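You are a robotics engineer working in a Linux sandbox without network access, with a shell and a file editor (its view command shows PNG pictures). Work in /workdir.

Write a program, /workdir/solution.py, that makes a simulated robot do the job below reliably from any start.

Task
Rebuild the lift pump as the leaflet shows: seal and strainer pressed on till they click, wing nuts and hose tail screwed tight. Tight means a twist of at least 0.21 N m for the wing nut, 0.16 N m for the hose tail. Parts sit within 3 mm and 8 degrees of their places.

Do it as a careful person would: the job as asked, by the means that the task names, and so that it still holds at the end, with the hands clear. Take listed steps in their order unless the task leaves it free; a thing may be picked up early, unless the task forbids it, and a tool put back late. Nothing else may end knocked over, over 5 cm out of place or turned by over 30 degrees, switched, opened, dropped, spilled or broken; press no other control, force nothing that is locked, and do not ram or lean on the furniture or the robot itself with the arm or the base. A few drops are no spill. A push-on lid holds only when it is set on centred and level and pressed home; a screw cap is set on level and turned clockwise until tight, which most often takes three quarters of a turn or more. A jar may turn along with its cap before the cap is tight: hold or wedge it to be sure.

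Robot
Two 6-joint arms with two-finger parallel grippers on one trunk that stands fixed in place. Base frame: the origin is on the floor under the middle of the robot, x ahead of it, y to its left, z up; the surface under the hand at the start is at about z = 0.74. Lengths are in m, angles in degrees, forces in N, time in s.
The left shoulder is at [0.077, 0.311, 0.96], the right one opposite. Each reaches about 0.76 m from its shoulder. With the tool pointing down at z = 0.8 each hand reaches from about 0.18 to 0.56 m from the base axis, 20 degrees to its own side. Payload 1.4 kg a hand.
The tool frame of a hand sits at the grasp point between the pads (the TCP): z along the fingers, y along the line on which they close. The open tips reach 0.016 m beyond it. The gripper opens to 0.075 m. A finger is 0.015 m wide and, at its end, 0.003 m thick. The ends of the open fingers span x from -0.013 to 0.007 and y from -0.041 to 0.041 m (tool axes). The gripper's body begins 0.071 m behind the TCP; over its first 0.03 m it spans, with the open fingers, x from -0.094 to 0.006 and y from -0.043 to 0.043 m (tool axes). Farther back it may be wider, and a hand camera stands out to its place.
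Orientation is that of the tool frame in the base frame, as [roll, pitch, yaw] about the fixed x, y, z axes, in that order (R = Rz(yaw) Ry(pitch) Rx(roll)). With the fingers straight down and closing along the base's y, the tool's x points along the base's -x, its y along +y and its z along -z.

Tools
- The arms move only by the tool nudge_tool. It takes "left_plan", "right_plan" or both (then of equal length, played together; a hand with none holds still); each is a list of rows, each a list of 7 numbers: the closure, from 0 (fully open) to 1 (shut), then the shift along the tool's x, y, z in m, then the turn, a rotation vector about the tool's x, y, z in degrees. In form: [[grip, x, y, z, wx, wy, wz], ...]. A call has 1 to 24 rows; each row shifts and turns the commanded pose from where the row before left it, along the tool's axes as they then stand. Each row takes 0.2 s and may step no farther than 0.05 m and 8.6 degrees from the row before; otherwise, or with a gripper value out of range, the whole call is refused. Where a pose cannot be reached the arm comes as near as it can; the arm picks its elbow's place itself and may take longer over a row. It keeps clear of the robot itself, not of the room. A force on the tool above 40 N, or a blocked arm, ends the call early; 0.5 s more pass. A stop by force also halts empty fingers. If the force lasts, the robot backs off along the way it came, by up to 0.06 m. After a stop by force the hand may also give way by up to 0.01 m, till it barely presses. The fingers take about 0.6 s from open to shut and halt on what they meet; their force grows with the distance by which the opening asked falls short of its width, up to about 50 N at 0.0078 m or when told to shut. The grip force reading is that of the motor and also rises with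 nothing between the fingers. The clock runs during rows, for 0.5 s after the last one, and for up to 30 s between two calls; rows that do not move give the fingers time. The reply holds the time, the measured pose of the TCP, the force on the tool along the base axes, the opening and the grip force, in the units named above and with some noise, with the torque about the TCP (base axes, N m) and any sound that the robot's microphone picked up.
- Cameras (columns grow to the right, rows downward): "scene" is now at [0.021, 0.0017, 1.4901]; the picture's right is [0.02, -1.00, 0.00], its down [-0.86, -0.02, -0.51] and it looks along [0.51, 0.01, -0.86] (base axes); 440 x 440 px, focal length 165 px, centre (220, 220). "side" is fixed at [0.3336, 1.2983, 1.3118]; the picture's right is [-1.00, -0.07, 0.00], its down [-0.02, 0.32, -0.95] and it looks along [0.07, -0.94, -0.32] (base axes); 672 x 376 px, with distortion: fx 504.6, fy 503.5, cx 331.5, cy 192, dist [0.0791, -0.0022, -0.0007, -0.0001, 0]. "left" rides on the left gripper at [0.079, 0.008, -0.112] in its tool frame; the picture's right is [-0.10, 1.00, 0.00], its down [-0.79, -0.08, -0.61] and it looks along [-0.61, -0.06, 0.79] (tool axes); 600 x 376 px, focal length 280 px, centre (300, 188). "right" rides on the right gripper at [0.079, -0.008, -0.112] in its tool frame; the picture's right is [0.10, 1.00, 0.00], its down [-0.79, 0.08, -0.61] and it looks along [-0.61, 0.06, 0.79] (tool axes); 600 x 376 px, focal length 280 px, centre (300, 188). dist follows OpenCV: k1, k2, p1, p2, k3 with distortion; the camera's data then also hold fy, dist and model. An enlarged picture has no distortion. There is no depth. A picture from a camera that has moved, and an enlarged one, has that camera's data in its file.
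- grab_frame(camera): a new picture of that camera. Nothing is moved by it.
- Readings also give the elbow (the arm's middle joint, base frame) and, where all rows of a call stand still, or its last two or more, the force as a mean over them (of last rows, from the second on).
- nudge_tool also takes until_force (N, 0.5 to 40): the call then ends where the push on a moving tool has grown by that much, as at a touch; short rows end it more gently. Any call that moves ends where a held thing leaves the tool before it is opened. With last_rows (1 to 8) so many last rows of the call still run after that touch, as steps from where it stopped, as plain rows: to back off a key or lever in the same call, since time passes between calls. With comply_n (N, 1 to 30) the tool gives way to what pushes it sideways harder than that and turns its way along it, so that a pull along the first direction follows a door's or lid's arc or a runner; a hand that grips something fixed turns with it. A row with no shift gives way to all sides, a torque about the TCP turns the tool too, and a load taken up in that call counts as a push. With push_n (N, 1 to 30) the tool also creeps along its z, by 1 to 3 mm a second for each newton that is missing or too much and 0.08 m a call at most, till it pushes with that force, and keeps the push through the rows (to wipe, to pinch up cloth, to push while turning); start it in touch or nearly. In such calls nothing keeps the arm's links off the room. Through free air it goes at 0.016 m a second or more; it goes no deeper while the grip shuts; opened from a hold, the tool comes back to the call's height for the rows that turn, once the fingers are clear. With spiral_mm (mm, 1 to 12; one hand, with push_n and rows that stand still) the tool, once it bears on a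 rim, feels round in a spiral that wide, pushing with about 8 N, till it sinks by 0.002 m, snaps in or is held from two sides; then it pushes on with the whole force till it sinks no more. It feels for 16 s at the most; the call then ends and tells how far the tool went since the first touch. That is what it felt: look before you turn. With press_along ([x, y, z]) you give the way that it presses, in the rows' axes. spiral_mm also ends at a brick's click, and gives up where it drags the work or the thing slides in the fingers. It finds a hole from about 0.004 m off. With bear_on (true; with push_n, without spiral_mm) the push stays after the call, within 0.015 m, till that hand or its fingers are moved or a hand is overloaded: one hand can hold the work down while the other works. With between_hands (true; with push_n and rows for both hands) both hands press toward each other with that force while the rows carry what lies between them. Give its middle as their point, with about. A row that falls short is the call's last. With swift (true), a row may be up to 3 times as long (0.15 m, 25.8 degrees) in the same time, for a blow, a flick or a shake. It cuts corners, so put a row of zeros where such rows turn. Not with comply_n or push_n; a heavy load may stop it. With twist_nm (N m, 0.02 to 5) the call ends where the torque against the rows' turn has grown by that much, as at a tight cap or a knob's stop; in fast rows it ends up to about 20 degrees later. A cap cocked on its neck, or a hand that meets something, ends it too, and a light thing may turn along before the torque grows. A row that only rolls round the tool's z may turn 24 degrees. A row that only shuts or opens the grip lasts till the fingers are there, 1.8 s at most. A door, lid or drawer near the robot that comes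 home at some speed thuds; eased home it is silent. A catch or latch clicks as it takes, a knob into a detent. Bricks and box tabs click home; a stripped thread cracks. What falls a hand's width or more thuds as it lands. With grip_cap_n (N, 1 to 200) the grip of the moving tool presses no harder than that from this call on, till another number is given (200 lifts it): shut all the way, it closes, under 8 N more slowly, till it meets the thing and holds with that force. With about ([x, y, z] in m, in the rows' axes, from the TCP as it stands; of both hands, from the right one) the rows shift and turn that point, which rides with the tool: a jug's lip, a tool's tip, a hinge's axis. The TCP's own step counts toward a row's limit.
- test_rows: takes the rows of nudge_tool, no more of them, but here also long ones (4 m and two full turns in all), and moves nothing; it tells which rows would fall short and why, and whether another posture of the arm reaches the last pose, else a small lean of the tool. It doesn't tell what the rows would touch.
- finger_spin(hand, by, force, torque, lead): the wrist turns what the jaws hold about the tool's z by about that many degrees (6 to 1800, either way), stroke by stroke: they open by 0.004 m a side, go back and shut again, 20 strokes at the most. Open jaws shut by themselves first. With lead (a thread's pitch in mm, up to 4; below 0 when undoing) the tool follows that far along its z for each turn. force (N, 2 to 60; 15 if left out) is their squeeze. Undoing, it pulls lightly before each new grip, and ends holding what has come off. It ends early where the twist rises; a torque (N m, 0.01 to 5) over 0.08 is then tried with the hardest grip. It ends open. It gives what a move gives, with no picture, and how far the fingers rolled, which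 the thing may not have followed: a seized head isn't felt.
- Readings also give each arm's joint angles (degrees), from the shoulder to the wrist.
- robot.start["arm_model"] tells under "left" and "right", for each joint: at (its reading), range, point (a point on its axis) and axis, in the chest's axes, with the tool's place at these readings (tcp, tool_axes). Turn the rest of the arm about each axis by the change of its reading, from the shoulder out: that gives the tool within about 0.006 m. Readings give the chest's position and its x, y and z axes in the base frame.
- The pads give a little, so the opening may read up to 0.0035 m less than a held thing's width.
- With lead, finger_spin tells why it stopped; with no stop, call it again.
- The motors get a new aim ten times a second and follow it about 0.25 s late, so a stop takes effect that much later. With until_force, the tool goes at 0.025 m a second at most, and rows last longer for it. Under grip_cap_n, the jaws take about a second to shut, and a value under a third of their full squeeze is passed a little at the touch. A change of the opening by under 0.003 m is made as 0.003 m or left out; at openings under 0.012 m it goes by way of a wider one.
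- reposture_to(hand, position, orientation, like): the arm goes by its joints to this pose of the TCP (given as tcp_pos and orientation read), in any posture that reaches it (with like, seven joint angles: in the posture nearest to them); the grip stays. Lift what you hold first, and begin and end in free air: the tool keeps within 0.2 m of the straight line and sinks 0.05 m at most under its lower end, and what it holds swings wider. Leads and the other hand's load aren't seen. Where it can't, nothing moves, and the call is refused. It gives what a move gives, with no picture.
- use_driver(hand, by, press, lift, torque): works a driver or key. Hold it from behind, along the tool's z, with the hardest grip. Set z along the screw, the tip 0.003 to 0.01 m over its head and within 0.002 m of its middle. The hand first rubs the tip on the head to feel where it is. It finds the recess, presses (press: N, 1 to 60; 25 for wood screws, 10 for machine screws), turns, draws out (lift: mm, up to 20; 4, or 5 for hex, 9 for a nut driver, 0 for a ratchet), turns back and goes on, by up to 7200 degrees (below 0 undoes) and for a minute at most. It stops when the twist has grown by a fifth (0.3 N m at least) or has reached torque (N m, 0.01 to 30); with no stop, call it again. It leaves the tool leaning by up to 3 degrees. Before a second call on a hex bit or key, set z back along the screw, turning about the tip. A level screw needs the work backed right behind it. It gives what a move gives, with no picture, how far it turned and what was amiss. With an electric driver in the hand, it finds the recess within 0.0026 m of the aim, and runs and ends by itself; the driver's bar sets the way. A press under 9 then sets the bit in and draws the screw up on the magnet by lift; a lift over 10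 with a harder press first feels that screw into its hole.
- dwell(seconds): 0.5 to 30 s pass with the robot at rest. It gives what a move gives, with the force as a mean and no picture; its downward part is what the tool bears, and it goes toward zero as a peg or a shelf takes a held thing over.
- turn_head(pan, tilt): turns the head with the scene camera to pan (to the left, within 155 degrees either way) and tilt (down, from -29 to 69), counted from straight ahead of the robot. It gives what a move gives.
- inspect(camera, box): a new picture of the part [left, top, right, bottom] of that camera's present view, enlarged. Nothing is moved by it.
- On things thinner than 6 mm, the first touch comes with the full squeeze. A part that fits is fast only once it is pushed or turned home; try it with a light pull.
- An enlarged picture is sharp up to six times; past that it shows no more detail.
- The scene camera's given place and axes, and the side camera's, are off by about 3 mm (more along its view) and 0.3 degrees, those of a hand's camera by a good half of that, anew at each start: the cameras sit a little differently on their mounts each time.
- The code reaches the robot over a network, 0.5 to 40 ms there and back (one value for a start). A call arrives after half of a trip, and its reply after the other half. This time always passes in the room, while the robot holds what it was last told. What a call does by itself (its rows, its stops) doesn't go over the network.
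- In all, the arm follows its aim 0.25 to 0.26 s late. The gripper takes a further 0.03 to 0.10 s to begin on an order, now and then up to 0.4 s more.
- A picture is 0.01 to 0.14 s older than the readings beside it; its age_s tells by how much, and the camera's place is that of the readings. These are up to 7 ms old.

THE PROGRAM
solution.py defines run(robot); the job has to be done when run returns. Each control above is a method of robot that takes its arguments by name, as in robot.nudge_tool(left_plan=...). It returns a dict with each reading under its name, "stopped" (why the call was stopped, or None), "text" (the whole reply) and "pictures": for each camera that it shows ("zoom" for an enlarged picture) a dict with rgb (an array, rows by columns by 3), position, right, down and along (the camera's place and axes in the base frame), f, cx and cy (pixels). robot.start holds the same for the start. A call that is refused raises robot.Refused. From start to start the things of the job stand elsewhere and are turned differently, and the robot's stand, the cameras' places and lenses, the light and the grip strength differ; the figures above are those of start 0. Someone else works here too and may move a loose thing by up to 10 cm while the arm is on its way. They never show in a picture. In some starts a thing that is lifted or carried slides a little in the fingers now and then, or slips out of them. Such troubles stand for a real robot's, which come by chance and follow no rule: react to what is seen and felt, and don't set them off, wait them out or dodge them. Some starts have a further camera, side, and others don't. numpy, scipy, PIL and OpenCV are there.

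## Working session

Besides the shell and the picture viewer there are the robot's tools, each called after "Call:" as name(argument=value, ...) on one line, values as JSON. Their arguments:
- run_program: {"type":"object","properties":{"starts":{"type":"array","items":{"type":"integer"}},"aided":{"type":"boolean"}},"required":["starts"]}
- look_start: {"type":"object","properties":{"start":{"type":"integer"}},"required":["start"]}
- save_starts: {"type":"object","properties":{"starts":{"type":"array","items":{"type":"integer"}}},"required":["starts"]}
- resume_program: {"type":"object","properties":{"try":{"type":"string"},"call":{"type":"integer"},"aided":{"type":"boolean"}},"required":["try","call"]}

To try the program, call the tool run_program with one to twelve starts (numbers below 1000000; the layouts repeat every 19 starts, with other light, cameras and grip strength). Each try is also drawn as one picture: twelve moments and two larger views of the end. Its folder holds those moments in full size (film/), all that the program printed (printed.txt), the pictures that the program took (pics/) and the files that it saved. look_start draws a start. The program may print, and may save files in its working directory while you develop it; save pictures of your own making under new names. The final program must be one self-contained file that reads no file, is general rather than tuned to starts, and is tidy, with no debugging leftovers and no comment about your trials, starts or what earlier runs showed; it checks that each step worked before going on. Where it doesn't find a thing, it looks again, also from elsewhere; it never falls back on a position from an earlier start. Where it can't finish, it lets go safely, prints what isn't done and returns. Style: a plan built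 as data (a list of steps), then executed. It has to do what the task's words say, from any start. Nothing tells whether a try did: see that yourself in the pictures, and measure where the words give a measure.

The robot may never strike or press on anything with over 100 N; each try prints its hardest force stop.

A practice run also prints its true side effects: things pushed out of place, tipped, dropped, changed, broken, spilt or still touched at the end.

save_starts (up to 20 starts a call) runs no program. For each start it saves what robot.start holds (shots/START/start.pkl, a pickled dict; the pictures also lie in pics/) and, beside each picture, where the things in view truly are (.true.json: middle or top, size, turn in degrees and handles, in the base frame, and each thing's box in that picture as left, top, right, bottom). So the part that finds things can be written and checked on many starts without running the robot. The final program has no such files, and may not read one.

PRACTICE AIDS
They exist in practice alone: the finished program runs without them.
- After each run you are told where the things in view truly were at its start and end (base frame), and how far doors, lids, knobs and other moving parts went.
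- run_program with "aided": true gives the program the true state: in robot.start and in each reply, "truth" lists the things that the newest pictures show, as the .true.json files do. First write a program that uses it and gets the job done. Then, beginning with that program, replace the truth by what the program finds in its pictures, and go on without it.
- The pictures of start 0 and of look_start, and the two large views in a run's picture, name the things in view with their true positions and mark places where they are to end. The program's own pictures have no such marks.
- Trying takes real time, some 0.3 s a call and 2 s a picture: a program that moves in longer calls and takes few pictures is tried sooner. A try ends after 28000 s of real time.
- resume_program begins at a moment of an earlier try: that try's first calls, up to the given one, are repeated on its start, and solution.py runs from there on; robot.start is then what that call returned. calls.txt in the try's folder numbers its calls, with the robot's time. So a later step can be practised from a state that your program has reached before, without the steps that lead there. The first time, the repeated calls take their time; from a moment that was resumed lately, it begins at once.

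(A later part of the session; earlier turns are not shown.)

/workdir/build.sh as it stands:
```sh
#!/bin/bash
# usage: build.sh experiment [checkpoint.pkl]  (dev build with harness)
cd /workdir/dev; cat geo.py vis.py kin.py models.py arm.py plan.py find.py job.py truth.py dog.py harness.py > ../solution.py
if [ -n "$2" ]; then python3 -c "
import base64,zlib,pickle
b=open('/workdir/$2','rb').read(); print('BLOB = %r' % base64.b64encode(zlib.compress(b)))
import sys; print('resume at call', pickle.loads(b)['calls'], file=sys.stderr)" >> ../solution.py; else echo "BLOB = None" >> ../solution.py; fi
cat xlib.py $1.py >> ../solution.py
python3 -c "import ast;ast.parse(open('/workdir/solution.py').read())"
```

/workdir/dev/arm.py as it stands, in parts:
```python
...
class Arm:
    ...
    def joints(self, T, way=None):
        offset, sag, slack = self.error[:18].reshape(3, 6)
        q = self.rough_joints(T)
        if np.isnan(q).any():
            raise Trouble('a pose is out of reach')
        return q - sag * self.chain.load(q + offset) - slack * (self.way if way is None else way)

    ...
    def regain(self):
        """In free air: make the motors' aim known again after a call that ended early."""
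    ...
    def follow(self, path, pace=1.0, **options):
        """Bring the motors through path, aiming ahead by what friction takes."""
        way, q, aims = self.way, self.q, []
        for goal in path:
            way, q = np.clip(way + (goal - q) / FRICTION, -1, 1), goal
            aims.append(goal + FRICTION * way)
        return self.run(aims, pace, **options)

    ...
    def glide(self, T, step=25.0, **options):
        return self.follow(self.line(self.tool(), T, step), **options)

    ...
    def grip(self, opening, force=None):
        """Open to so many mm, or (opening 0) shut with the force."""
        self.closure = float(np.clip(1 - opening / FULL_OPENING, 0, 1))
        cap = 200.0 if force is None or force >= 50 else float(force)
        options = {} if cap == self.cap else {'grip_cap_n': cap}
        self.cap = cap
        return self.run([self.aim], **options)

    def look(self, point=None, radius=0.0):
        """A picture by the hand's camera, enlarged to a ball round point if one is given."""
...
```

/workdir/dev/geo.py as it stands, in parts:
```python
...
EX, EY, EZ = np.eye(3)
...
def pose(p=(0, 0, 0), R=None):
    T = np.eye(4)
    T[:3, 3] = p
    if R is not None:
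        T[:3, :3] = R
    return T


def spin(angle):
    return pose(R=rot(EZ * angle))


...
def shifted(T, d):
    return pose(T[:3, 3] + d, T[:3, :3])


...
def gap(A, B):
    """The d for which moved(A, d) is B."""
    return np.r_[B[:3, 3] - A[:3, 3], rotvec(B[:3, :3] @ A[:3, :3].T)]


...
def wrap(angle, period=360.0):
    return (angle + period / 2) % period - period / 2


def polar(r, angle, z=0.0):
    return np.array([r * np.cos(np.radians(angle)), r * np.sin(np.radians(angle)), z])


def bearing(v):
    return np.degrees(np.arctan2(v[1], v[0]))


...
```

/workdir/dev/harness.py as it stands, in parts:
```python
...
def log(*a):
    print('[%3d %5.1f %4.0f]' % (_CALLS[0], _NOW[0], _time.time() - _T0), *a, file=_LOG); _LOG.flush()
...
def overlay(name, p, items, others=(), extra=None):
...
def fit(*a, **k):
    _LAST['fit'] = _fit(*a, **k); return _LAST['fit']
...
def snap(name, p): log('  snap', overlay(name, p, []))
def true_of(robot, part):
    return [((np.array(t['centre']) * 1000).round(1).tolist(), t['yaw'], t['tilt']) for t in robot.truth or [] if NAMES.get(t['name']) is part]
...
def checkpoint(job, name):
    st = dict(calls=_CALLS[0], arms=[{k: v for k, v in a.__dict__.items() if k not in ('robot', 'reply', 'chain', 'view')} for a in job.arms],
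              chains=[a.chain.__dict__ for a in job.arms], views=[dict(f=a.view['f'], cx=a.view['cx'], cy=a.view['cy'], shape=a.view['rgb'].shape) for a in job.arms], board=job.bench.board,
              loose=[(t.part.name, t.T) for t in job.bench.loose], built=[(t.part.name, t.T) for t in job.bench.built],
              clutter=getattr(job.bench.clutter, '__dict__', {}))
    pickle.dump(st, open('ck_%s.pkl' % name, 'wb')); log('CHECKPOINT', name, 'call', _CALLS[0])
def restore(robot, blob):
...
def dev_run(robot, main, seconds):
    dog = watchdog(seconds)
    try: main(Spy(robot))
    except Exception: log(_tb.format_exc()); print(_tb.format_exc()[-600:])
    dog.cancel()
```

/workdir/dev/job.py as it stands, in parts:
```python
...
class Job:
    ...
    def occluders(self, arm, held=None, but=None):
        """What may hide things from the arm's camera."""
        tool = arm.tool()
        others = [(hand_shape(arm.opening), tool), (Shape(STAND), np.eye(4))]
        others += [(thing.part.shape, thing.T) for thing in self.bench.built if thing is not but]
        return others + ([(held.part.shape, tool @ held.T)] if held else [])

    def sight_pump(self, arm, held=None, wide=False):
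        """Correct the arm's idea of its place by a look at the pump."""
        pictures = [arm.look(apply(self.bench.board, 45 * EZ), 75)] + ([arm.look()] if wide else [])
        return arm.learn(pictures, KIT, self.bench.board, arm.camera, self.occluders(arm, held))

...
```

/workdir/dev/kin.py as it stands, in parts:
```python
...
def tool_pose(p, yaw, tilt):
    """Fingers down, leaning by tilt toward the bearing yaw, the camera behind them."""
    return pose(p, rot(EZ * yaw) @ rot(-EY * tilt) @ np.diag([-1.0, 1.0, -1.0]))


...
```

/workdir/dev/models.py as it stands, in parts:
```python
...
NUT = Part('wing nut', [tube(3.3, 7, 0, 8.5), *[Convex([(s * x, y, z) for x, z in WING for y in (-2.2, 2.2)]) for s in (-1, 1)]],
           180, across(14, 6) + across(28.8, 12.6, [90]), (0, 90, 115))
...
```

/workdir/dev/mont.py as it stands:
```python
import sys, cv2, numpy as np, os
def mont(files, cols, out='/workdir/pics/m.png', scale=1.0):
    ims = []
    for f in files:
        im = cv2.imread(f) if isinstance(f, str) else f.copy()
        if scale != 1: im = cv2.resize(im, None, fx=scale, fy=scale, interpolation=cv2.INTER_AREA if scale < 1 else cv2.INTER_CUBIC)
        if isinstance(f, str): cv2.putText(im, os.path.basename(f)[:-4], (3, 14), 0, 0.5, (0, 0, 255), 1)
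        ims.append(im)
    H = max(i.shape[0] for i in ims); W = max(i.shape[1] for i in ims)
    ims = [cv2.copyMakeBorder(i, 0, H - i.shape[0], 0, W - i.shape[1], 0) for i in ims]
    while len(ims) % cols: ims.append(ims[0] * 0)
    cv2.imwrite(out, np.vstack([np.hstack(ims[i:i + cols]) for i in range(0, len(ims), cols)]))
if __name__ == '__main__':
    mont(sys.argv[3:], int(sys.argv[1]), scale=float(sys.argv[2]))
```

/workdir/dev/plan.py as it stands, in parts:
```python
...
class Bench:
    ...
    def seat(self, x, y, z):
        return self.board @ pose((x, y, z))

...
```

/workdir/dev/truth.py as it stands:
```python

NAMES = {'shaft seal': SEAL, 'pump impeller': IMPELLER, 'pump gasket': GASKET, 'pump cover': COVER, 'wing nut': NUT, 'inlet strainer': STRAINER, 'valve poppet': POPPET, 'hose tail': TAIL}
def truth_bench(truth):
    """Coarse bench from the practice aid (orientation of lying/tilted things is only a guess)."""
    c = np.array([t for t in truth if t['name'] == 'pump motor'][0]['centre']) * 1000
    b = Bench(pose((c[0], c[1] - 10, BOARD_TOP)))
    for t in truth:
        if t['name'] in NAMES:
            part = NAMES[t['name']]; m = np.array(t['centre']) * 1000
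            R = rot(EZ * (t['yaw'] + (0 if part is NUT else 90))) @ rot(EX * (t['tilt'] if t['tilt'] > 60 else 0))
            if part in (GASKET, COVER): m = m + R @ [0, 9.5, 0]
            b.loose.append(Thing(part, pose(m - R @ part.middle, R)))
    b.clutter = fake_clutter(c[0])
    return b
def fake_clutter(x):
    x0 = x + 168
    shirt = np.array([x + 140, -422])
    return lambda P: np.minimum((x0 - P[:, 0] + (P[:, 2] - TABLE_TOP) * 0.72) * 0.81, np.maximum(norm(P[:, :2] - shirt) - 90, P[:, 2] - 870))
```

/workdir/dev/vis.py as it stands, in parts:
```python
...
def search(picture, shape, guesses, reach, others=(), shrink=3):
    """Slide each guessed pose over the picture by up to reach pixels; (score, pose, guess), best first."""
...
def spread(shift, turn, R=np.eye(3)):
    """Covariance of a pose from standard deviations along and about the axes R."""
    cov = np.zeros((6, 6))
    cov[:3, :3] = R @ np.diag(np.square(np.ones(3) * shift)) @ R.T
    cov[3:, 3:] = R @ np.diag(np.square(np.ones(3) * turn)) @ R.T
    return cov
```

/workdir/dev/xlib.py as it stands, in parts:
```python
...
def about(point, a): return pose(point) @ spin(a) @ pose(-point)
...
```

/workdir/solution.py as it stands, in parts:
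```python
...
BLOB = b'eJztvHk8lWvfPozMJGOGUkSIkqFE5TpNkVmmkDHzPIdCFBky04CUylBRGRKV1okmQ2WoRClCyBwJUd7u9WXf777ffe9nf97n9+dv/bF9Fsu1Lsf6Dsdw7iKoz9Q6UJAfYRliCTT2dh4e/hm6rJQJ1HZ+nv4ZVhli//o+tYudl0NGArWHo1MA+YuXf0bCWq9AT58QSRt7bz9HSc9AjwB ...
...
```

View /workdir/start0/pics/000_scene.png

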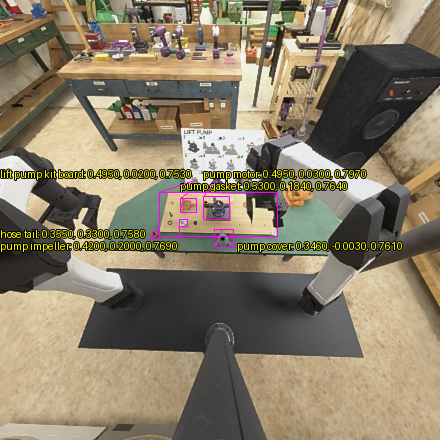

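```bash
cd /workdir; cat runs/017_start6/log.txt | cut -c1-260 | tail -60; ls runs/017_start6/film
```

```text
[278 263.5  167]    turned 1 off [ 1.31 -2.98 -0.41  0.12  0.17 -0.16] lag [ 0.23  0.15 -0.36  0.24  0.13  0.27] F [1.7, 1.5, 0.0] [0.02, -0.1, 0.11] open 28.8
[279 266.4  171]    back off [-3.21  1.05  0.44 -0.4  -0.43  0.14] lag [-0.35  0.57 -0.85  0.49 -0.52 -0.39] F [-1.2, -2.4, 1.0] [-0.02, 0.0, 0.02] open 39.8
[280 270.4  190]    turned 2 off [ 1.11 -2.59 -0.18  0.06 -0.09  0.09] lag [ 0.09  0.33 -0.6   0.5  -0.09  0.38] F [-0.5, -2.0, 0.3] [0.0, 0.01, 0.09] open 28.8
[281 273.7  196]    back off [-2.71  1.65  0.55 -0.45  0.01  0.14] lag [-0.27  0.02  0.1  -0.3  -0.28 -0.32] F [-1.2, -1.3, 0.5] [-0.02, -0.03, -0.03] open 39.8
[282 277.7  215]    turned 3 off [ 1.53 -3.39 -1.44 -0.13  0.01  0.04] lag [ 0.18  0.1  -0.51  0.45 -0.18  0.41] F [1.8, 1.1, -0.6] [-0.06, -0.08, 0.08] open 28.8
[283 280.4  218]    back off [-2.71  1.45  0.79 -0.07 -0.2   0.24] lag [-0.19  0.45 -0.57  0.29 -0.12 -0.13] F [-6.6, -3.8, 0.1] [-0.01, -0.06, -0.07] open 39.8
[284 280.4  218]   nut [-0.26 -0.33  4.77  0.2   0.14 34.91] 0.43298824835620786 o002_nut ([395.0, -24.0, 844.0], -145.0, 0)
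[285 284.6  237]    turned 4 off [ 0.82 -3.39 -0.11 -0.08 -0.07  0.07] lag [ 0.11  0.39 -0.7   0.43 -0.18  0.37] F [-3.9, -4.7, -0.4] [0.04, -0.01, 0.09] open 28.8
[286 288.0  243]    back off [-2.89  0.44  0.33  0.04 -0.01  0.06] lag [-0.02  0.53 -0.81  0.38  0.09 -0.14] F [-1.7, 0.0, 0.6] [-0.08, -0.04, -0.06] open 39.8
[287 292.1  263]    turned 5 off [ 0.54 -2.49 -0.19  0.01  0.33 -0.21] lag [ 0.13  0.03 -0.1  -0.13  0.15  0.11] F [-5.2, -4.2, 0.0] [0.07, -0.14, 0.06] open 28.8
[288 295.6  268]    back off [-1.69  1.63 -0.56 -0.12 -0.12  0.06] lag [-0.12  0.08 -0.25  0.28 -0.11 -0.24] F [4.8, 5.6, 0.2] [-0.09, -0.02, -0.08] open 39.8
[289 299.5  288]    turned 6 off [ 0.26 -3.01 -2.95 -0.07  0.28  0.09] lag [ 0.11  0.01 -0.71  0.56  0.04  0.4 ] F [-5.2, -5.9, 0.9] [0.11, -0.06, 0.06] open 28.8
[290 303.3  297]    back off [-3.49  1.84  0.27 -0.32 -0.02  0.42] lag [-0.32  0.21 -0.27 -0.07 -0.19 -0.09] F [3.7, 2.4, -0.9] [0.03, 0.06, -0.03] open 39.8
[291 307.4  317]    turned 7 off [ 0.24 -2.7  -0.53  0.39  0.12 -0.21] lag [ 0.19  0.51 -0.99  0.7   0.31  0.17] F [-3.9, -3.8, 0.0] [-0.01, -0.07, 0.1] open 28.8
[292 311.3  326]    back off [-1.89  1.43  0.1  -0.1   0.01  0.19] lag [-0.07  0.08 -0.1  -0.    0.   -0.07] F [4.1, 4.0, -0.3] [-0.1, 0.03, -0.05] open 39.8
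[293 311.3  326]   nut [-0.01 -0.14  2.91  0.15  0.11 35.52] 0.44259556998380734 o003_nut ([395.0, -24.0, 842.0], -145.0, 0)
[294 315.3  348]    turned 8 off [ 0.75 -2.8  -0.7   0.12  0.17 -0.06] lag [ 0.17  0.21 -0.53  0.36  0.12  0.31] F [-0.1, 0.2, 1.3] [0.1, 0.0, 0.11] open 28.8
[295 318.2  356]    back off [-2.47  1.23 -0.86 -0.04 -0.06  0.36] lag [-0.1   0.24 -0.6   0.39 -0.    0.08] F [1.0, 0.5, 1.0] [-0.03, 0.0, -0.03] open 39.8
[296 322.4  377]    turned 9 off [ 1.54 -3.91 -0.16  0.26  0.15  0.06] lag [ 0.39  0.39 -0.71  0.55  0.21  0.66] F [-0.6, 0.0, -0.4] [-0.07, 0.02, 0.04] open 28.8
[297 325.5  386]    back off [-3.37  0.43  0.28 -0.12 -0.12  0.16] lag [-0.13  0.6  -0.94  0.42 -0.11 -0.16] F [-0.7, -1.2, -0.2] [-0.02, -0.05, -0.03] open 39.8
[298 329.6  407]    turned 10 off [ 1.05 -2.82 -0.24  0.36 -0.01  0.32] lag [ 0.23  0.52 -0.94  0.87  0.19  0.75] F [1.9, 1.0, 0.4] [0.02, 0.03, 0.07] open 28.8
[299 332.6  414]    back off [-3.27  0.33  0.11 -0.39 -0.08  0.02] lag [-0.19  0.39 -0.63  0.17 -0.29 -0.36] F [-1.4, -0.9, -1.0] [-0.04, -0.05, -0.03] open 39.8
[300 332.6  415]   nut [-0.46 -0.37  1.27  0.28 -0.   36.28] 0.4227162000737243 o004_nut ([395.0, -24.0, 841.0], 36.0, 0)
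[302 340.8  458]    turned 11 off [ 1.26 -3.32 -0.6   0.12  0.18  0.54] lag [ 0.26  0.25 -0.57  0.54  0.11  1.02] F [-2.8, -2.6, 0.0] [0.01, -0.02, 0.14] open 29.0
[303 343.7  463]    back off [-1.87  1.22 -0.37 -0.15  0.09  0.12] lag [-0.04 -0.01 -0.06 -0.04  0.01 -0.11] F [4.6, 4.4, 1.3] [-0.09, 0.01, -0.08] open 40.0
[304 343.7  464]   nut [-0.22 -0.21  0.35  0.28 -0.01 38.85] 0.3974967361054206 o005_nut ([395.0, -24.0, 840.0], -141.0, 0)
[305 348.4  478]    <nudge_tool {'twist_nm': 0.15}> stopped=stopped in row 8 (right hand): the held thing left the tool; the commanded pose is now the measured one stopped in row 8 (right hand): the held thing left the tool; the commanded pose is now the measu
[305 348.4  478]    turned 12 off [  2.14  -5.08  -2.74   0.53  -0.35 129.11] lag [0. 0. 0. 0. 0. 0.] F [-0.7, 0.2, -0.3] [-0.04, 0.01, 0.03] open 12.5
[305 348.4  478] CHECKPOINT snug call 305
[306 349.1  480]    gripped off [  2.24  -5.18  -2.64   0.53  -0.35 129.11] lag [ 0.02  0.    0.02 -0.03  0.    0.02] F [-0.1, 0.4, 1.8] [0.0, 0.01, -0.01] open 12.5
[307 350.3  485]    torque 0.1 off [-0.12  0.1  -0.   -0.    0.   -0.01] lag [-0.02  0.01 -0.01  0.01  0.12  0.52] F [-0.1, -1.2, 0.4] [0.0, 0.03, 0.03] open 12.5
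[308 351.4  489]    torque 0.1 off [-0.39  0.44 -0.02 -0.    0.    0.04] lag [-0.08 -0.   -0.   -0.    0.13  0.55] F [-0.6, 0.7, -0.9] [0.0, 0.0, 0.03] open 12.5
[309 351.4  490] ([395.0, -24.0, 840.0], -125.0, 0) [-90.0]
[310 352.6  495]    torque 0.2 off [-0.76  0.77 -0.04 -0.01  0.   -0.24] lag [-0.25 -0.07  0.16 -0.05  0.    0.63] F [0.7, 0.5, 0.1] [-0.06, -0.01, 0.04] open 12.5
[311 353.7  500]    torque 0.2 off [-0.4   0.47 -0.05  0.03  0.09 -0.79] lag [-0.14 -0.04  0.04  0.03  0.23  0.64] F [0.6, 0.8, 0.1] [0.0, -0.05, 0.03] open 12.5
[312 353.7  500] ([395.0, -24.0, 840.0], -126.0, 0) [-90.0]
[313 354.8  505]    torque 0.3 off [-0.68  0.56 -0.1   0.12  0.06 -1.72] lag [-0.32 -0.    0.03  0.17  0.08  0.53] F [1.0, 1.0, -0.5] [-0.07, 0.0, 0.05] open 12.5
[314 356.0  510]    torque 0.3 off [-0.47  0.4  -0.19  0.13  0.04 -2.78] lag [-0.28  0.04 -0.11  0.23  0.15  0.63] F [-1.0, -0.1, -0.6] [0.01, 0.0, 0.06] open 12.5
[315 356.0  510] ([395.0, -24.0, 840.0], -128.0, 0) [-90.0]
[316 357.1  515]    torque 0.4 off [-0.83  0.2  -0.44  0.37  0.16 -4.06] lag [-0.36  0.11 -0.18  0.38  0.27  0.76] F [1.1, 0.5, -0.5] [-0.02, -0.03, 0.09] open 12.5
[317 358.2  520]    torque 0.4 off [-0.74  0.12 -0.44  0.5   0.2  -5.66] lag [-0.29  0.12 -0.2   0.37  0.3   0.66] F [0.5, 1.9, 0.1] [-0.06, -0.05, 0.04] open 12.5
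[318 358.2  520] ([395.0, -24.0, 840.0], -131.0, 0) [-90.0]
[319 359.4  525]    torque 0.5 off [-0.91  0.01 -0.69  0.84  0.26 -7.58] lag [-0.38  0.26 -0.44  0.69  0.4   0.79] F [0.9, 2.3, 0.6] [-0.05, -0.08, 0.06] open 12.5
[320 360.5  530]    torque 0.5 off [-0.94 -0.02 -0.68  1.01  0.37 -9.62] lag [-0.34  0.14 -0.24  0.4   0.42  0.76] F [1.0, 2.3, 0.5] [-0.14, 0.01, 0.06] open 12.5
[321 360.5  531] ([395.0, -24.0, 840.0], -134.0, 0) [-90.0]
[322 361.7  535]    torque 0.6 off [ -0.86  -0.26  -0.78   1.37   0.59 -12.21] lag [-0.38  0.15 -0.24  0.47  0.57  0.77] F [0.5, 1.8, 1.1] [-0.05, 0.0, 0.08] open 12.5
[323 362.8  540]    torque 0.6 off [ -0.79  -0.28  -0.49   1.43   0.62 -14.68] lag [-0.47  0.14 -0.18  0.35  0.33  0.88] F [3.2, 4.1, 0.1] [-0.04, 0.01, 0.07] open 12.5
[324 362.8  541] ([395.0, -24.0, 840.0], -139.0, 0) [-90.0]
[325 364.1  546]    torque 0.8 off [ -0.62  -0.82  -0.5    1.91   1.17 -18.26] lag [-0.41  0.14 -0.23  0.43  0.9   0.91] F [1.2, 3.8, 0.1] [-0.08, -0.03, 0.08] open 13.0
[326 365.2  551]    torque 0.8 off [ -0.86  -1.06  -0.9    1.89   1.55 -22.16] lag [-0.56 -0.03 -0.06  0.19  0.5   0.61] F [-1.7, 0.6, 1.2] [-0.07, -0.06, 0.1] open 13.0
[327 365.2  552] ([395.0, -24.0, 840.0], -140.0, 0) [-90.0]
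[328 366.3  557]    torque 1.0 off [ -1.31  -1.5   -0.71   2.     2.2  -27.08] lag [-0.63 -0.09  0.21 -0.12  0.72  0.73] F [-0.1, 2.5, -0.6] [-0.11, -0.02, 0.06] open 13.2
[329 367.5  561]    torque 1.0 off [ -1.54  -1.83  -0.63   2.3    3.01 -32.34] lag [-0.5   0.05 -0.13  0.14  1.01  0.48] F [-0.4, 1.3, -0.3] [-0.07, -0.09, 0.08] open 13.2
[330 367.5  562] ([395.0, -24.0, 840.0], -140.0, 0) [-90.0]
[331 368.6  566]    torque 1.3 off [ -1.74  -2.1   -0.65   2.63   4.23 -39.65] lag [-0.64 -0.08  0.19 -0.22  1.26  0.17] F [-0.7, 1.9, -0.3] [-0.07, -0.04, 0.05] open 13.2
[332 369.8  570]    torque 1.3 off [ -1.92  -2.03  -0.28   3.02   5.44 -46.9 ] lag [-0.65  0.03 -0.06 -0.14  1.33  0.25] F [-1.4, 2.0, -0.1] [-0.05, -0.04, 0.03] open 13.2
[333 369.8  571] ([395.0, -24.0, 840.0], -140.0, 0) [-90.0]
[334 371.1  576]    torque 1.6 off [ -2.04  -1.97  -0.33   3.3    6.72 -55.11] lag [-0.94  0.02 -0.   -0.38  1.41  1.  ] F [-2.4, 2.0, 0.4] [-0.13, -0.12, 0.2] open 13.2
[335 372.2  581]    torque 1.6 off [ -2.46  -1.7   -0.16   3.53   8.   -62.8 ] lag [-0.96  0.04 -0.09 -0.46  1.63  1.47] F [-2.7, 1.9, 0.0] [-0.16, -0.15, 0.22] open 13.4
[336 372.2  581] ([395.0, -24.0, 840.0], -151.0, 0) [-90.0]
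00_217s.png
01_228s.png
02_242s.png
03_256s.png
04_270s.png
05_288s.png
06_288s.png
07_303s.png
08_322s.png
09_340s.png
10_358s.png
11_372s.png
```

```bash
cd /workdir; cat > dev/x8.py <<'EOF'
def st(arm, axis, T, a, tag):
    r = arm.reply
    log('  ', tag, 'off', gap(about(axis, a) @ T, arm.tool()), 'lag', arm.aim - arm.q, 'F', r[arm.hand + '_wrist_force'], r[arm.hand + '_wrist_torque'], 'open %.1f' % arm.opening)
def see_nut(job, robot, arm, goal, z):
    p = arm.look(goal[:3, 3] + (z + 10) * EZ, 30); guess = shifted(goal, z * EZ)
    f = search(p, NUT.shape, [guess @ spin(a) for a in range(0, 180, 10)], 25, job.occluders(arm))[0]
    r = fit([p], NUT.shape, f[1], f[2], spread((0.3, 0.3, 2), (0.5, 0.5, 10)), job.occluders(arm))
    log('  nut', gap(goal, r.T), r.share, overlay('nut', p, [(NUT.shape, r.T)]), true_of(robot, NUT), [(t['centre'], t['yaw']) for t in robot.truth if 'board' in t['name']])
    return r.T[2, 3] - goal[2, 3], bearing(r.T[:3, 0])
def main(robot):
    job = restore(robot, BLOB); L, R = job.arms; bench = job.bench; arm = R
    goal = bench.seat(0, -44, 76.5); axis = goal[:3, 3]
    T = arm.tool(); T[:2, 3] += [-0.2, 1.3]
    lead = arm.lead(-2 * EZ)
    arm.run([arm.joints(about(axis, b) @ T) + lead for b in np.linspace(0, -180, 10)], 3); st(arm, axis, T, -180, 'first')
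    arm.grip(42); z = 7.5
    def tip(a, z, r=12.5): return tool_pose(axis + polar(r, a, z + 11.5), 35, 22) @ pose((-1.2, 0, -14)) 
    arm.glide(shifted(arm.tool(), 25 * EZ)); arm.glide(tip(0, z + 20), pace=2); arm.grip(0, 10)
    job.sight_pump(arm)
    for k, (per, turns) in enumerate([(12, 1), (8, 1), (8, 2), (6, 1), (8, 3)]):
        z, yaw = see_nut(job, robot, arm, goal, z)
        turns = min(turns, (z - 0.6) / 1.05)
        if turns < 0.3: break
        a0 = yaw + 90
        arm.glide(tip(a0, z + 12)); arm.glide(tip(a0, z + 2))
        n = int(round((turns + 0.15) * per))
        arm.follow([arm.joints(tip(a0 - 360 * i / per, z + 2 - 1.05 * i / per)) for i in range(1, n + 1)])
        st(arm, axis, tip(a0 - 360 * n / per, z + 2 - 1.05 * n / per), 0, 'twirled %d %.1f' % (per, turns))
        snap('twirl', arm.look(axis + 12 * EZ, 30))
        z -= 1.05 * turns
        arm.glide(shifted(arm.tool(), 12 * EZ)); arm.glide(tip(215, z + 25, 25))
    checkpoint(job, 'rundown')
    def tool(z, yaw): return tool_pose(axis + (z + 12.6) * EZ, yaw, 15) @ pose((1, 0, -10))
    arm.grip(42)
    for stroke in range(5):
        z, yaw = see_nut(job, robot, arm, goal, z)
        yaw = 80 + wrap(yaw + 90 - 80, 180)
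        T = tool(z, yaw); arm.glide(shifted(T, 20 * EZ), pace=2); arm.glide(T); arm.grip(0, 50); st(arm, axis, T, 0, 'gripped')
        a = 0
        for _ in range(40):
            tq = arm.reply['right_wrist_torque'][2]
            step = 15 if tq < 0.15 else 4
            if yaw + a - step < -60: break
            a -= step
            r = arm.follow([arm.joints(about(axis, a) @ T)]); st(arm, axis, T, a, 'turn %d' % a)
            if tq > 0.2: arm.look(axis + 10 * EZ, 30); log(true_of(robot, NUT))
            if r['stopped'] or 'heard' in r or tq > 1.5: break
        else: break
        if r['stopped'] or 'heard' in r or tq > 1.5: break
        arm.run([arm.q]); arm.grip(42); arm.glide(shifted(arm.tool(), 20 * EZ))
    arm.run([arm.q]); arm.grip(42); arm.regain(); arm.glide(shifted(arm.tool(), 40 * EZ)); see_nut(job, robot, arm, goal, 0)
def run(robot): dev_run(robot, main, 900)
EOF
./build.sh x8 runs/016_start6/ck_nut_on.pkl
```

```text
resume at call 272
```

Call:
resume_program(try="016_start6", call=272, aided=true)

```text
start 6: the program ran to its end; ended at 397 s after 140 calls; force stops 0; side effects: none; picture: runs/018_start6/film.png
truly, at the start (base frame, m): pump impeller middle [0.32, 0.2, 0.769], turned -90.0 degrees; pump gasket middle [0.43, 0.184, 0.764], turned -90.0 degrees; pump cover middle [0.354, -0.285, 0.762], turned -161.0 degrees; valve poppet middle [0.412, 0.297, 0.773], turned -99.0 degrees; shaft seal middle [0.32, 0.135, 0.765], turned -90.0 degrees; wing nut middle [0.507, 0.136, 0.761], turned 90.0 degrees; wing nut middle [0.533, -0.108, 0.749], turned -89.0 degrees; wing nut middle [0.233, -0.224, 0.747], turned -63.0 degrees; inlet strainer middle [0.239, -0.072, 0.751], turned -6.0 degrees; hose tail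 middle [0.488, 0.271, 0.772], turned -66.0 degrees; pump motor middle [0.395, 0.03, 0.797], turned -90.0 degrees; lift pump kit board middle [0.395, 0.02, 0.753], turned -90.0 degrees; lift pump leaflet middle [0.666, 0.012, 0.873], turned -91.0 degrees; orange t-shirt middle [0.534, -0.422, 0.777], its own corners (two of the hem, then the upper outer ends) [[0.462, -0.421, 0.741], [0.533, -0.408, 0.742], [0.586, -0.511, 0.741], [0.485, -0.348, 0.742]], the middle of its top edge [0.623, -0.433, 0.745], 18% lying open
truly, at the end (base frame, m): pump impeller middle [0.395, 0.019, 0.826], turned -92.0 degrees; pump gasket middle [0.395, 0.008, 0.822], turned -90.0 degrees; pump cover middle [0.396, 0.009, 0.836], turned -90.0 degrees; valve poppet middle [0.412, 0.297, 0.773], turned -99.0 degrees; wing nut middle [0.507, 0.138, 0.761], turned 91.0 degrees; wing nut middle [0.395, -0.024, 0.845], turned 45.0 degrees; wing nut middle [0.233, -0.224, 0.747], turned -63.0 degrees; inlet strainer middle [0.239, -0.072, 0.751], turned -6.0 degrees; hose tail middle [0.488, 0.271, 0.772], turned -66.0 degrees; pump motor middle [0.395, 0.03, 0.797], turned -90.0 degrees; lift pump kit board middle [0.395, 0.02, 0.753], turned -90.0 degrees; lift pump leaflet middle [0.666, 0.012, 0.873], turned -91.0 degrees
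```

```bash
cd /workdir; cut -c1-230 runs/018_start6/log.txt | head -90; python3 dev/mont.py 3 0.7 runs/018_start6/o00[1-9]*.png
```

```text
[273 249.5   17]    first off [-0.93  0.18  0.24 -0.15 -0.11  0.24] lag [-0.18  0.85  0.14  0.09 -0.01  0.04] F [-3.7, -4.6, 0.9] [0.07, -0.02, 0.03] open 28.4
[278 257.8   28]  learn right True [ 0.05  0.03  0.32  0.03 -0.02 -0.03] mount [-1.75  2.32  0.89] o001_learn
[279 257.8   28]   nut [ 0.17 -0.16  6.98  0.05  0.12 32.01] 0.33812049965292734 o002_nut [([507.0, 138.0, 761.0], 91.0, 90), ([395.0, -24.0, 846.0], -146.0, 0), ([233.0, -224.0, 747.0], -63.0, 90)] [([0.395, 0.02, 0.753], -90.0)]
[282 262.9   40]    twirled 12 1.0 off [-2.04  0.86  0.37 -0.08  0.06  0.22] lag [-0.16  0.49 -0.39  0.09 -0.15 -0.17] F [-2.2, -1.4, -0.7] [0.02, -0.03, -0.02] open 0.0
[283 262.9   41]   snap o003_twirl
[286 264.6   43]   nut [-0.13  0.24  6.68 -0.01 -0.05 27.98] 0.4519317695295061 o004_nut [([507.0, 138.0, 761.0], 91.0, 90), ([395.0, -24.0, 846.0], -153.0, 0), ([233.0, -224.0, 747.0], -63.0, 90)] [([0.395, 0.02, 0.753], -90.0)]
[289 268.7   52]    twirled 8 1.0 off [-2.93  1.22 -0.77 -0.13 -0.21  0.26] lag [-0.36  0.63 -0.91  0.65 -0.29 -0.25] F [-3.1, -2.2, 0.1] [-0.01, -0.01, -0.03] open 0.0
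[290 268.7   53]   snap o005_twirl
[293 270.4   55]   nut [-0.12  0.21  7.   -0.1  -0.16 21.12] 0.42648127073270736 o006_nut [([507.0, 138.0, 761.0], 91.0, 90), ([395.0, -24.0, 846.0], -160.0, 0), ([233.0, -224.0, 747.0], -63.0, 90)] [([0.395, 0.02, 0.753], -90.0)]
[296 276.3   77]    twirled 8 2.0 off [-2.84 -1.43  0.97 -0.51  0.02 -0.02] lag [-0.15  0.76 -0.63 -0.19 -0.48 -0.25] F [-2.4, -1.6, 1.5] [0.0, -0.02, -0.09] open 0.0
[297 276.3   77]   snap o007_twirl
[300 277.9   81]   nut [ 0.32 -0.39  6.94  0.17  0.06  8.4 ] 0.44607347953575266 o008_nut [([507.0, 138.0, 761.0], 91.0, 90), ([395.0, -24.0, 846.0], -173.0, 0), ([233.0, -224.0, 747.0], -63.0, 90)] [([0.395, 0.02, 0.753], -90.0)]
[303 281.7   90]    twirled 6 1.0 off [-2.59  1.64  0.91  0.04  0.04  0.37] lag [-0.25  0.59 -0.44  0.13 -0.09 -0.14] F [1.9, 2.8, -0.1] [-0.06, 0.03, -0.08] open 0.0
[304 281.7   91]   snap o009_twirl
[307 283.4   93]   nut [ 0.17 -0.16  6.81  0.12  0.12  7.75] 0.4488732946350124 o010_nut [([507.0, 138.0, 761.0], 91.0, 90), ([395.0, -24.0, 846.0], -173.0, 0), ([233.0, -224.0, 747.0], -63.0, 90)] [([0.395, 0.02, 0.753], -90.0)]
[311 291.3  126]    twirled 8 3.0 off [-5.04  0.35  2.2  -0.66  0.41  0.02] lag [-0.47  0.65 -0.07 -1.03 -0.6  -0.57] F [-2.8, -1.8, 0.9] [-0.04, 0.01, 0.01] open 0.0
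[312 291.3  126]   snap o011_twirl
[314 293.2  129] CHECKPOINT rundown call 314
[316 294.6  131]   nut [-0.03  0.14  6.32 -0.11 -0.15  4.27] 0.3526219653237201 o012_nut [([507.0, 138.0, 761.0], 91.0, 90), ([395.0, -24.0, 846.0], -176.0, 0), ([233.0, -224.0, 747.0], -63.0, 90)] [([0.395, 0.02, 0.753], -90.0)]
[319 298.5  138]    gripped off [-0.16  0.02 -1.09 -0.13 -0.03 -0.06] lag [-0.23  0.24  0.15 -0.05 -0.36 -0.33] F [-0.2, -0.5, 1.0] [-0.05, -0.07, 0.0] open 28.6
[320 299.5  145]    turn -15 off [ 0.81 -0.93 -1.26 -0.13  0.12 -0.18] lag [-0.09 -0.5   0.37 -0.24  0.12  0.12] F [3.4, 1.5, 1.0] [-0.07, -0.09, 0.09] open 28.4
[321 300.4  150]    turn -30 off [ 0.01 -0.63 -0.87 -0.2  -0.07  0.  ] lag [ 0.04 -0.37  0.12 -0.1   0.02  0.26] F [4.1, 2.8, -2.2] [0.01, 0.19, 0.07] open 28.4
[322 301.3  156]    turn -45 off [-0.16  0.11 -1.4  -0.27  0.01  0.03] lag [ 0.04 -0.57  0.33 -0.21  0.01  0.2 ] F [2.1, -0.3, -0.2] [0.05, 0.05, 0.07] open 28.4
[323 302.2  163]    turn -60 off [-0.12  0.12 -1.3  -0.28 -0.02 -0.27] lag [ 0.04 -0.57  0.34 -0.22 -0.1  -0.09] F [1.0, 0.7, 0.8] [0.21, 0.1, 0.09] open 28.4
[324 303.2  169]    turn -75 off [-0.16 -0.14 -1.04 -0.11 -0.2  -0.13] lag [ 0.06 -0.28 -0.5   0.58 -0.04  0.06] F [-2.0, -2.5, -3.4] [0.14, 0.07, 0.13] open 28.4
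[325 304.1  174]    turn -90 off [ 0.   -0.19 -0.73 -0.21  0.01 -0.26] lag [ 0.11  0.12 -0.14  0.08  0.   -0.04] F [1.4, -0.1, 0.1] [0.25, 0.08, 0.07] open 28.4
[326 305.0  180]    turn -105 off [-0.01 -0.55 -1.12 -0.02  0.07 -0.13] lag [ 0.22  0.27 -0.42  0.35  0.24  0.16] F [-2.4, -3.6, -0.6] [0.05, -0.01, 0.05] open 28.4
[327 306.0  187]    turn -120 off [-0.14 -0.4  -1.4  -0.21  0.03 -0.29] lag [ 0.12  0.16 -0.29  0.18  0.04 -0.09] F [-1.6, -3.7, -0.8] [0.15, -0.06, 0.07] open 28.4
[328 306.9  193]    turn -135 off [-0.45 -0.51 -1.49 -0.42  0.03  0.13] lag [ 0.04  0.11 -0.23  0.11 -0.09  0.26] F [-1.4, -3.2, -0.8] [0.16, -0.08, 0.09] open 28.4
[329 307.8  199]    turn -150 off [-1.11 -0.42 -1.68 -0.51  0.2  -0.25] lag [-0.02 -0.02 -0.05 -0.24 -0.2  -0.2 ] F [-5.4, -5.5, -1.5] [0.25, -0.38, 0.09] open 28.4
[333 310.8  213]   nut [-0.59 -0.37  6.16 -0.03 -0.19 32.37] 0.38068166482213156 o013_nut [([507.0, 138.0, 761.0], 91.0, 90), ([395.0, -24.0, 846.0], 33.0, 0), ([233.0, -224.0, 747.0], -63.0, 90)] [([0.395, 0.02, 0.753], -90.0)]
[336 317.9  221]    gripped off [-0.86  0.49  0.99 -0.22  0.01  0.04] lag [-0.34  0.33  0.49 -0.55 -0.39 -0.37] F [-0.1, 0.2, 1.6] [-0.05, -0.02, -0.01] open 28.4
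[337 318.8  227]    turn -15 off [-0.86  0.99  1.02 -0.04  0.   -0.02] lag [-0.36 -0.2   0.4  -0.38  0.1  -0.07] F [5.4, 3.3, 0.6] [-0.04, 0.06, 0.06] open 28.4
[338 319.7  232]    turn -30 off [ 0.22 -0.07  0.71  0.09  0.04  0.03] lag [-0.17 -0.3   0.36 -0.34  0.33  0.3 ] F [2.6, 1.1, 1.5] [0.01, -0.04, 0.05] open 28.4
[339 320.7  238]    turn -45 off [-0.16  0.51  1.09 -0.05 -0.02  0.11] lag [-0.08 -0.32  0.5  -0.47  0.18  0.26] F [5.6, 3.2, 0.2] [-0.05, 0.02, 0.1] open 28.4
[340 321.6  244]    turn -60 off [-0.11  0.61  0.77 -0.15  0.    0.33] lag [ 0.03 -0.44  0.63 -0.58  0.16  0.46] F [2.2, 0.7, -2.0] [0.05, 0.01, 0.11] open 28.4
[341 322.5  250]    turn -75 off [ 0.1   0.33  0.36 -0.33  0.07 -0.07] lag [ 0.04 -0.6   0.81 -0.74 -0.03  0.1 ] F [0.0, -0.3, -0.1] [0.01, 0.05, 0.07] open 28.4
[342 323.4  255]    turn -90 off [ 0.31  0.02  0.66 -0.14 -0.06 -0.14] lag [ 0.12 -0.38  0.49 -0.43  0.03  0.09] F [-0.7, -1.3, -1.6] [0.06, 0.0, 0.14] open 28.4
[343 324.4  261]    turn -105 off [ 0.48 -0.12  0.74  0.03 -0.31  0.1 ] lag [ 0.13  0.08 -0.28  0.48  0.07  0.34] F [-0.5, -0.5, 0.0] [-0.1, -0.04, 0.08] open 28.4
[344 325.3  267]    turn -120 off [ 0.37 -0.3   0.73 -0.01 -0.19  0.  ] lag [ 0.16  0.48 -0.35  0.3   0.09  0.26] F [-1.9, -0.8, 0.1] [-0.12, 0.03, 0.05] open 28.4
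[345 326.2  273]    turn -135 off [ 0.53 -0.54  0.55 -0.24 -0.1  -0.17] lag [ 0.15  0.27 -0.01 -0.08 -0.05  0.09] F [-4.3, -4.8, -0.9] [0.33, -0.06, 0.1] open 28.4
[346 327.1  279]    turn -150 off [ 0.47 -0.58  1.06 -0.38 -0.11 -0.02] lag [ 0.11  0.24  0.15 -0.27 -0.15  0.2 ] F [3.6, 1.4, -0.1] [0.04, -0.02, 0.08] open 28.4
[347 328.1  285]    turn -165 off [ 0.04 -1.06  0.58 -0.41 -0.11 -0.04] lag [ 0.1   0.33 -0.12 -0.12 -0.18  0.15] F [-0.3, -3.0, 0.2] [-0.13, 0.22, 0.07] open 28.4
[348 329.0  291]    turn -180 off [-0.75 -1.    0.39 -0.62  0.11  0.1 ] lag [ 0.02  0.14  0.16 -0.51 -0.52  0.19] F [-1.6, -1.6, -0.5] [0.01, 0.03, 0.07] open 28.4
[352 331.4  299]   nut [-0.71 -0.5   6.23  0.2  -0.3  32.82] 0.42915936920974856 o014_nut [([507.0, 138.0, 761.0], 91.0, 90), ([395.0, -24.0, 845.0], -147.0, 0), ([233.0, -224.0, 747.0], -63.0, 90)] [([0.395, 0.02, 0.753], -90.0)]
[353 332.7  300]    <nudge_tool {'swift': True}> stopped=None right hand out of reach, approached as far as the arm can: row 3 (row 3: joint 6 at its end (1 is at the shoulder); short by 0.001 m and 5.0 degrees)
[354 333.4  301]    <nudge_tool {}> stopped=None right hand out of reach, approached as far as the arm can: row 1 (row 1: joint 6 at its end (1 is at the shoulder); short by 0.002 m and 8.0 degrees)
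[355 334.5  302]    gripped off [ -4.73   7.23  20.42   0.73   1.01 161.45] lag [ 0.02  0.03 -0.24  0.08  0.07 -0.21] F [1.2, 0.9, -0.8] [0.01, 0.01, 0.02] open 0.0
[356 339.7  310]    turn -15 off [-12.92 -14.77   0.88  -2.97   2.85  -1.32] lag [ 0.12  0.19 -0.45 -3.9  -0.78 -1.15] F [-4.9, -2.4, 1.2] [0.02, -0.06, -0.03] open 0.0
[357 340.6  316]    turn -30 off [-14.94 -14.3    0.66  -2.53   3.46  -1.2 ] lag [ 0.23  0.28 -0.57 -4.12  0.24 -0.73] F [1.7, 0.7, 4.1] [-0.01, 0.01, 0.09] open 0.0
[358 341.6  321]    turn -45 off [-16.58 -12.38   0.33  -2.4    3.64  -0.83] lag [ 0.22  0.22 -0.48 -4.26  0.52 -0.57] F [-0.6, 0.9, 2.4] [0.0, 0.0, 0.04] open 0.0
[359 342.5  327]    turn -60 off [-17.51  -8.29  -0.33  -1.93   3.95  -0.62] lag [-0.06 -0.16  0.03 -4.35  1.05 -0.77] F [2.1, 0.6, 0.9] [-0.01, 0.1, 0.05] open 0.0
[360 343.4  333]    turn -75 off [-15.11  -5.99  -1.56  -1.43   3.37  -0.25] lag [-0.17 -0.27 -0.06 -3.46  1.13 -0.47] F [-3.9, -1.4, -1.9] [-0.08, 0.08, 0.06] open 0.0
[361 344.4  339]    turn -90 off [-11.49  -3.4   -0.66  -0.63   2.77  -0.25] lag [-0.07 -0.25 -0.11 -2.72  1.39 -0.41] F [-1.4, 0.1, 1.2] [0.04, 0.05, 0.06] open 0.0
[362 345.3  345]    turn -105 off [-11.61  -1.65  -1.27  -0.11   2.54  -0.02] lag [-0.06  0.19 -0.83 -1.92  1.68 -0.32] F [-4.2, -4.6, 0.0] [0.07, 0.0, 0.06] open 0.0
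[363 346.2  351]    turn -120 off [-11.81  -0.25  -2.35  -0.09   2.59   0.22] lag [-0.28  0.29 -0.66 -1.47  1.77 -0.2 ] F [-3.5, -1.0, 0.8] [0.07, 0.03, 0.06] open 0.0
[364 347.1  357]    turn -135 off [-11.53   1.91  -2.46   0.17   2.56   0.27] lag [-0.52  0.1  -0.39 -1.36  1.97 -0.23] F [-4.9, -2.2, 0.0] [0.07, 0.06, 0.04] open 0.0
[365 348.1  363]    turn -150 off [-10.74   3.53  -2.57   0.81   2.52   0.16] lag [-0.51  0.13 -0.51 -0.84  2.45 -0.2 ] F [-4.2, -1.4, 0.2] [0.07, 0.0, 0.04] open 0.0
[366 349.0  369]    turn -165 off [-10.05   4.2   -2.06   0.98   2.65   0.08] lag [-0.46 -0.05 -0.12 -1.02  2.69 -0.06] F [-3.3, -1.2, -0.1] [0.05, 0.04, -0.01] open 0.0
[367 349.9  375]    turn -180 off [-8.79  5.57 -2.16  1.07  2.56  0.11] lag [-0.49 -0.36  0.36 -1.02  2.71  0.12] F [-4.7, 0.5, -0.9] [-0.02, -0.02, 0.07] open 0.0
[371 352.7  386]   nut [-0.68 -0.68  7.85  0.18 -0.38 29.89] 0.38792030614001005 o015_nut [([507.0, 138.0, 761.0], 91.0, 90), ([395.0, -24.0, 845.0], -150.0, 0), ([233.0, -224.0, 747.0], -63.0, 90)] [([0.395, 0.02, 0.753], -90.0)]
[374 359.7  395]    gripped off [ 0.08 -1.27 -2.29  0.06  0.14 -0.69] lag [ 0.04  0.35 -0.31  0.4  -0.09 -0.74] F [-1.5, -1.0, -0.3] [-0.05, -0.06, -0.03] open 28.6
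[375 360.7  403]    turn -15 off [ 0.06 -0.89 -2.06 -0.01  0.28  0.03] lag [ 0.01 -0.49  0.17 -0.14  0.35  0.32] F [5.8, 3.6, -0.1] [-0.01, 0.05, 0.12] open 28.4
[376 361.6  409]    turn -30 off [-0.14 -1.04 -2.37 -0.39  0.31 -0.06] lag [ 0.17 -0.77  0.43 -0.43  0.1   0.23] F [-1.3, -1.4, -0.9] [0.02, -0.02, 0.07] open 28.4
[377 362.6  415]    turn -45 off [-0.32 -1.17 -2.09 -0.08  0.16 -0.36] lag [ 0.26 -0.4  -0.12  0.11  0.21 -0.04] F [5.4, 2.3, 0.1] [0.06, 0.31, 0.08] open 28.4
[378 363.6  423]    turn -60 off [-0.79 -1.2  -2.51 -0.21  0.24 -0.14] lag [ 0.2  -0.49 -0.06 -0.04  0.19  0.14] F [2.3, 1.1, 0.9] [0.05, 0.15, 0.12] open 28.4
[379 364.5  429]    turn -75 off [-0.22 -2.   -2.31 -0.11  0.39 -0.49] lag [ 0.4  -0.5   0.01 -0.15  0.32 -0.05] F [2.4, 1.6, -1.6] [0.03, -0.02, 0.1] open 28.4
[380 365.4  435]    turn -90 off [-1.05 -0.95 -2.58 -0.07  0.4  -0.49] lag [ 0.24 -0.53 -0.35  0.14  0.31 -0.21] F [-0.7, -2.6, -0.6] [0.11, 0.0, 0.06] open 28.4
[381 366.4  441]    turn -105 off [-1.08 -0.36 -1.82  0.08  0.28 -0.18] lag [ 0.19 -0.23 -0.6   0.41  0.42  0.03] F [5.4, 1.8, -0.4] [0.18, 0.1, 0.12] open 28.4
[382 367.3  447]    turn -120 off [-0.93 -0.14 -2.16  0.01  0.37 -0.33] lag [ 0.18  0.09 -0.36  0.21  0.4  -0.12] F [1.5, -0.4, 2.0] [0.25, -0.02, 0.05] open 28.4
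[383 368.2  453]    turn -135 off [-0.62 -0.68 -2.35  0.15  0.5  -0.35] lag [ 0.34  0.1  -0.42  0.26  0.62 -0.  ] F [-3.2, -2.3, -1.5] [0.16, -0.07, 0.02] open 28.4
[384 369.2  460]    turn -150 off [ 0.19 -1.49 -2.62  0.05  0.55 -0.74] lag [ 0.47 -0.06 -0.21  0.04  0.57 -0.24] F [-6.1, -5.9, -1.6] [0.34, -0.25, 0.03] open 28.6
[385 370.2  466]    turn -165 off [-1.05 -0.04 -2.42 -0.03  0.63 -0.43] lag [ 0.21 -0.14 -0.02 -0.16  0.6  -0.16] F [-4.0, -5.1, -2.3] [0.23, -0.2, 0.07] open 28.4
[389 372.5  475]   nut [-0.34 -0.32  6.24  0.18 -0.03 44.55] 0.41374084383143106 o016_nut [([507.0, 138.0, 761.0], 91.0, 90), ([395.0, -24.0, 845.0], 45.0, 0), ([233.0, -224.0, 747.0], -63.0, 90)] [([0.395, 0.02, 0.753], -90.0)]
[390 374.2  476]    <nudge_tool {'swift': True}> stopped=None right hand out of reach, approached as far as the arm can: row 5 (row 5: joint 6 at its end (1 is at the shoulder); short by 0.001 m and 8.0 degrees)
[391 374.9  476]    <nudge_tool {}> stopped=None right hand out of reach, approached as far as the arm can: row 1 (row 1: joint 6 at its end (1 is at the shoulder); short by 0.001 m and 8.0 degrees)
[392 376.1  477]    gripped off [ -1.94  -1.34  12.2    2.78   0.38 147.64] lag [ 0.05 -0.03  0.02  0.06  0.08  0.06] F [0.2, 0.3, 0.7] [0.02, 0.03, 0.04] open 0.0
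[393 381.4  487]    turn -15 off [-10.91 -15.26  -1.02  -3.3    2.67  -0.93] lag [ 0.47 -0.32 -0.12 -3.87 -1.14 -0.72] F [-4.8, -4.9, 1.0] [0.02, -0.03, -0.04] open 0.0
[394 382.4  493]    turn -30 off [-13.02 -14.44  -0.64  -2.78   3.19  -0.98] lag [ 0.51 -0.09 -0.32 -3.98 -0.27 -0.45] F [2.4, 0.1, 2.2] [-0.03, 0.01, 0.02] open 0.0
[395 383.3  499]    turn -45 off [-14.54 -13.75  -1.06  -2.33   3.55  -0.83] lag [ 0.54  0.05 -0.58 -3.92  0.57 -0.24] F [0.3, 0.2, 1.7] [-0.01, 0.06, 0.07] open 0.0
[396 384.2  504]    turn -60 off [-15.   -10.6   -2.11  -1.87   3.43  -0.6 ] lag [ 0.28  0.01 -0.7  -3.37  0.84 -0.34] F [-4.0, -3.0, 0.9] [-0.08, 0.0, 0.04] open 0.0
[397 385.2  510]    turn -75 off [-12.88  -5.28  -2.78  -0.79   2.87  -0.23] lag [ 0.09 -0.09 -0.68 -2.2   1.34 -0.31] F [0.3, 1.9, 1.7] [-0.01, 0.01, 0.03] open 0.0
[398 386.1  516]    turn -90 off [-9.72 -2.41 -2.53  0.14  2.66 -0.13] lag [ 0.29 -0.32 -0.71 -1.65  1.98 -0.18] F [-1.3, -1.7, 0.0] [-0.03, 0.07, 0.06] open 0.0
[399 387.1  522]    turn -105 off [-10.62   1.45  -2.68   0.49   2.39   0.5 ] lag [-0.15 -0.29 -0.81 -1.18  2.13 -0.03] F [-4.2, -3.7, -0.6] [0.07, 0.04, 0.06] open 0.0
[400 388.0  528]    turn -120 off [-9.79  1.84 -2.01  0.89  2.3   0.27] lag [-0.15  0.21 -0.91 -0.51  2.36 -0.15] F [-3.4, -3.0, -1.2] [0.05, -0.01, 0.07] open 0.0
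[401 388.9  533]    turn -135 off [-9.95  3.43 -2.12  1.03  2.33  0.23] lag [-0.23  0.32 -0.7  -0.54  2.47 -0.27] F [-2.4, -1.4, -0.3] [0.07, 0.0, 0.06] open 0.0
[402 389.9  540]    turn -150 off [-9.08  5.02 -2.63  1.44  2.19  0.67] lag [-0.32  0.28 -0.78  0.04  2.78  0.25] F [-5.3, -2.8, -0.6] [0.07, 0.07, 0.04] open 0.0
[403 390.8  546]    turn -165 off [-8.43  6.55 -2.53  1.59  2.17  0.51] lag [-0.44  0.05 -0.39 -0.03  2.86  0.16] F [-1.9, 0.4, 0.0] [0.08, 0.06, 0.04] open 0.0
[404 391.7  552]    turn -180 off [-7.54  7.64 -1.92  1.96  1.85  0.05] lag [-0.47  0.23 -0.56  0.38  2.93 -0.14] F [-1.0, 2.3, -0.5] [0.09, 0.02, 0.03] open 0.0
[412 397.2  567]   nut [-0.13 -0.43  5.6   0.14 -0.18 45.08] 0.40086476887854466 o017_nut [([507.0, 138.0, 761.0], 91.0, 90), ([395.0, -24.0, 845.0], 45.0, 0), ([233.0, -224.0, 747.0], -63.0, 90)] [([0.395, 0.02, 0.753], -90.0)]
```

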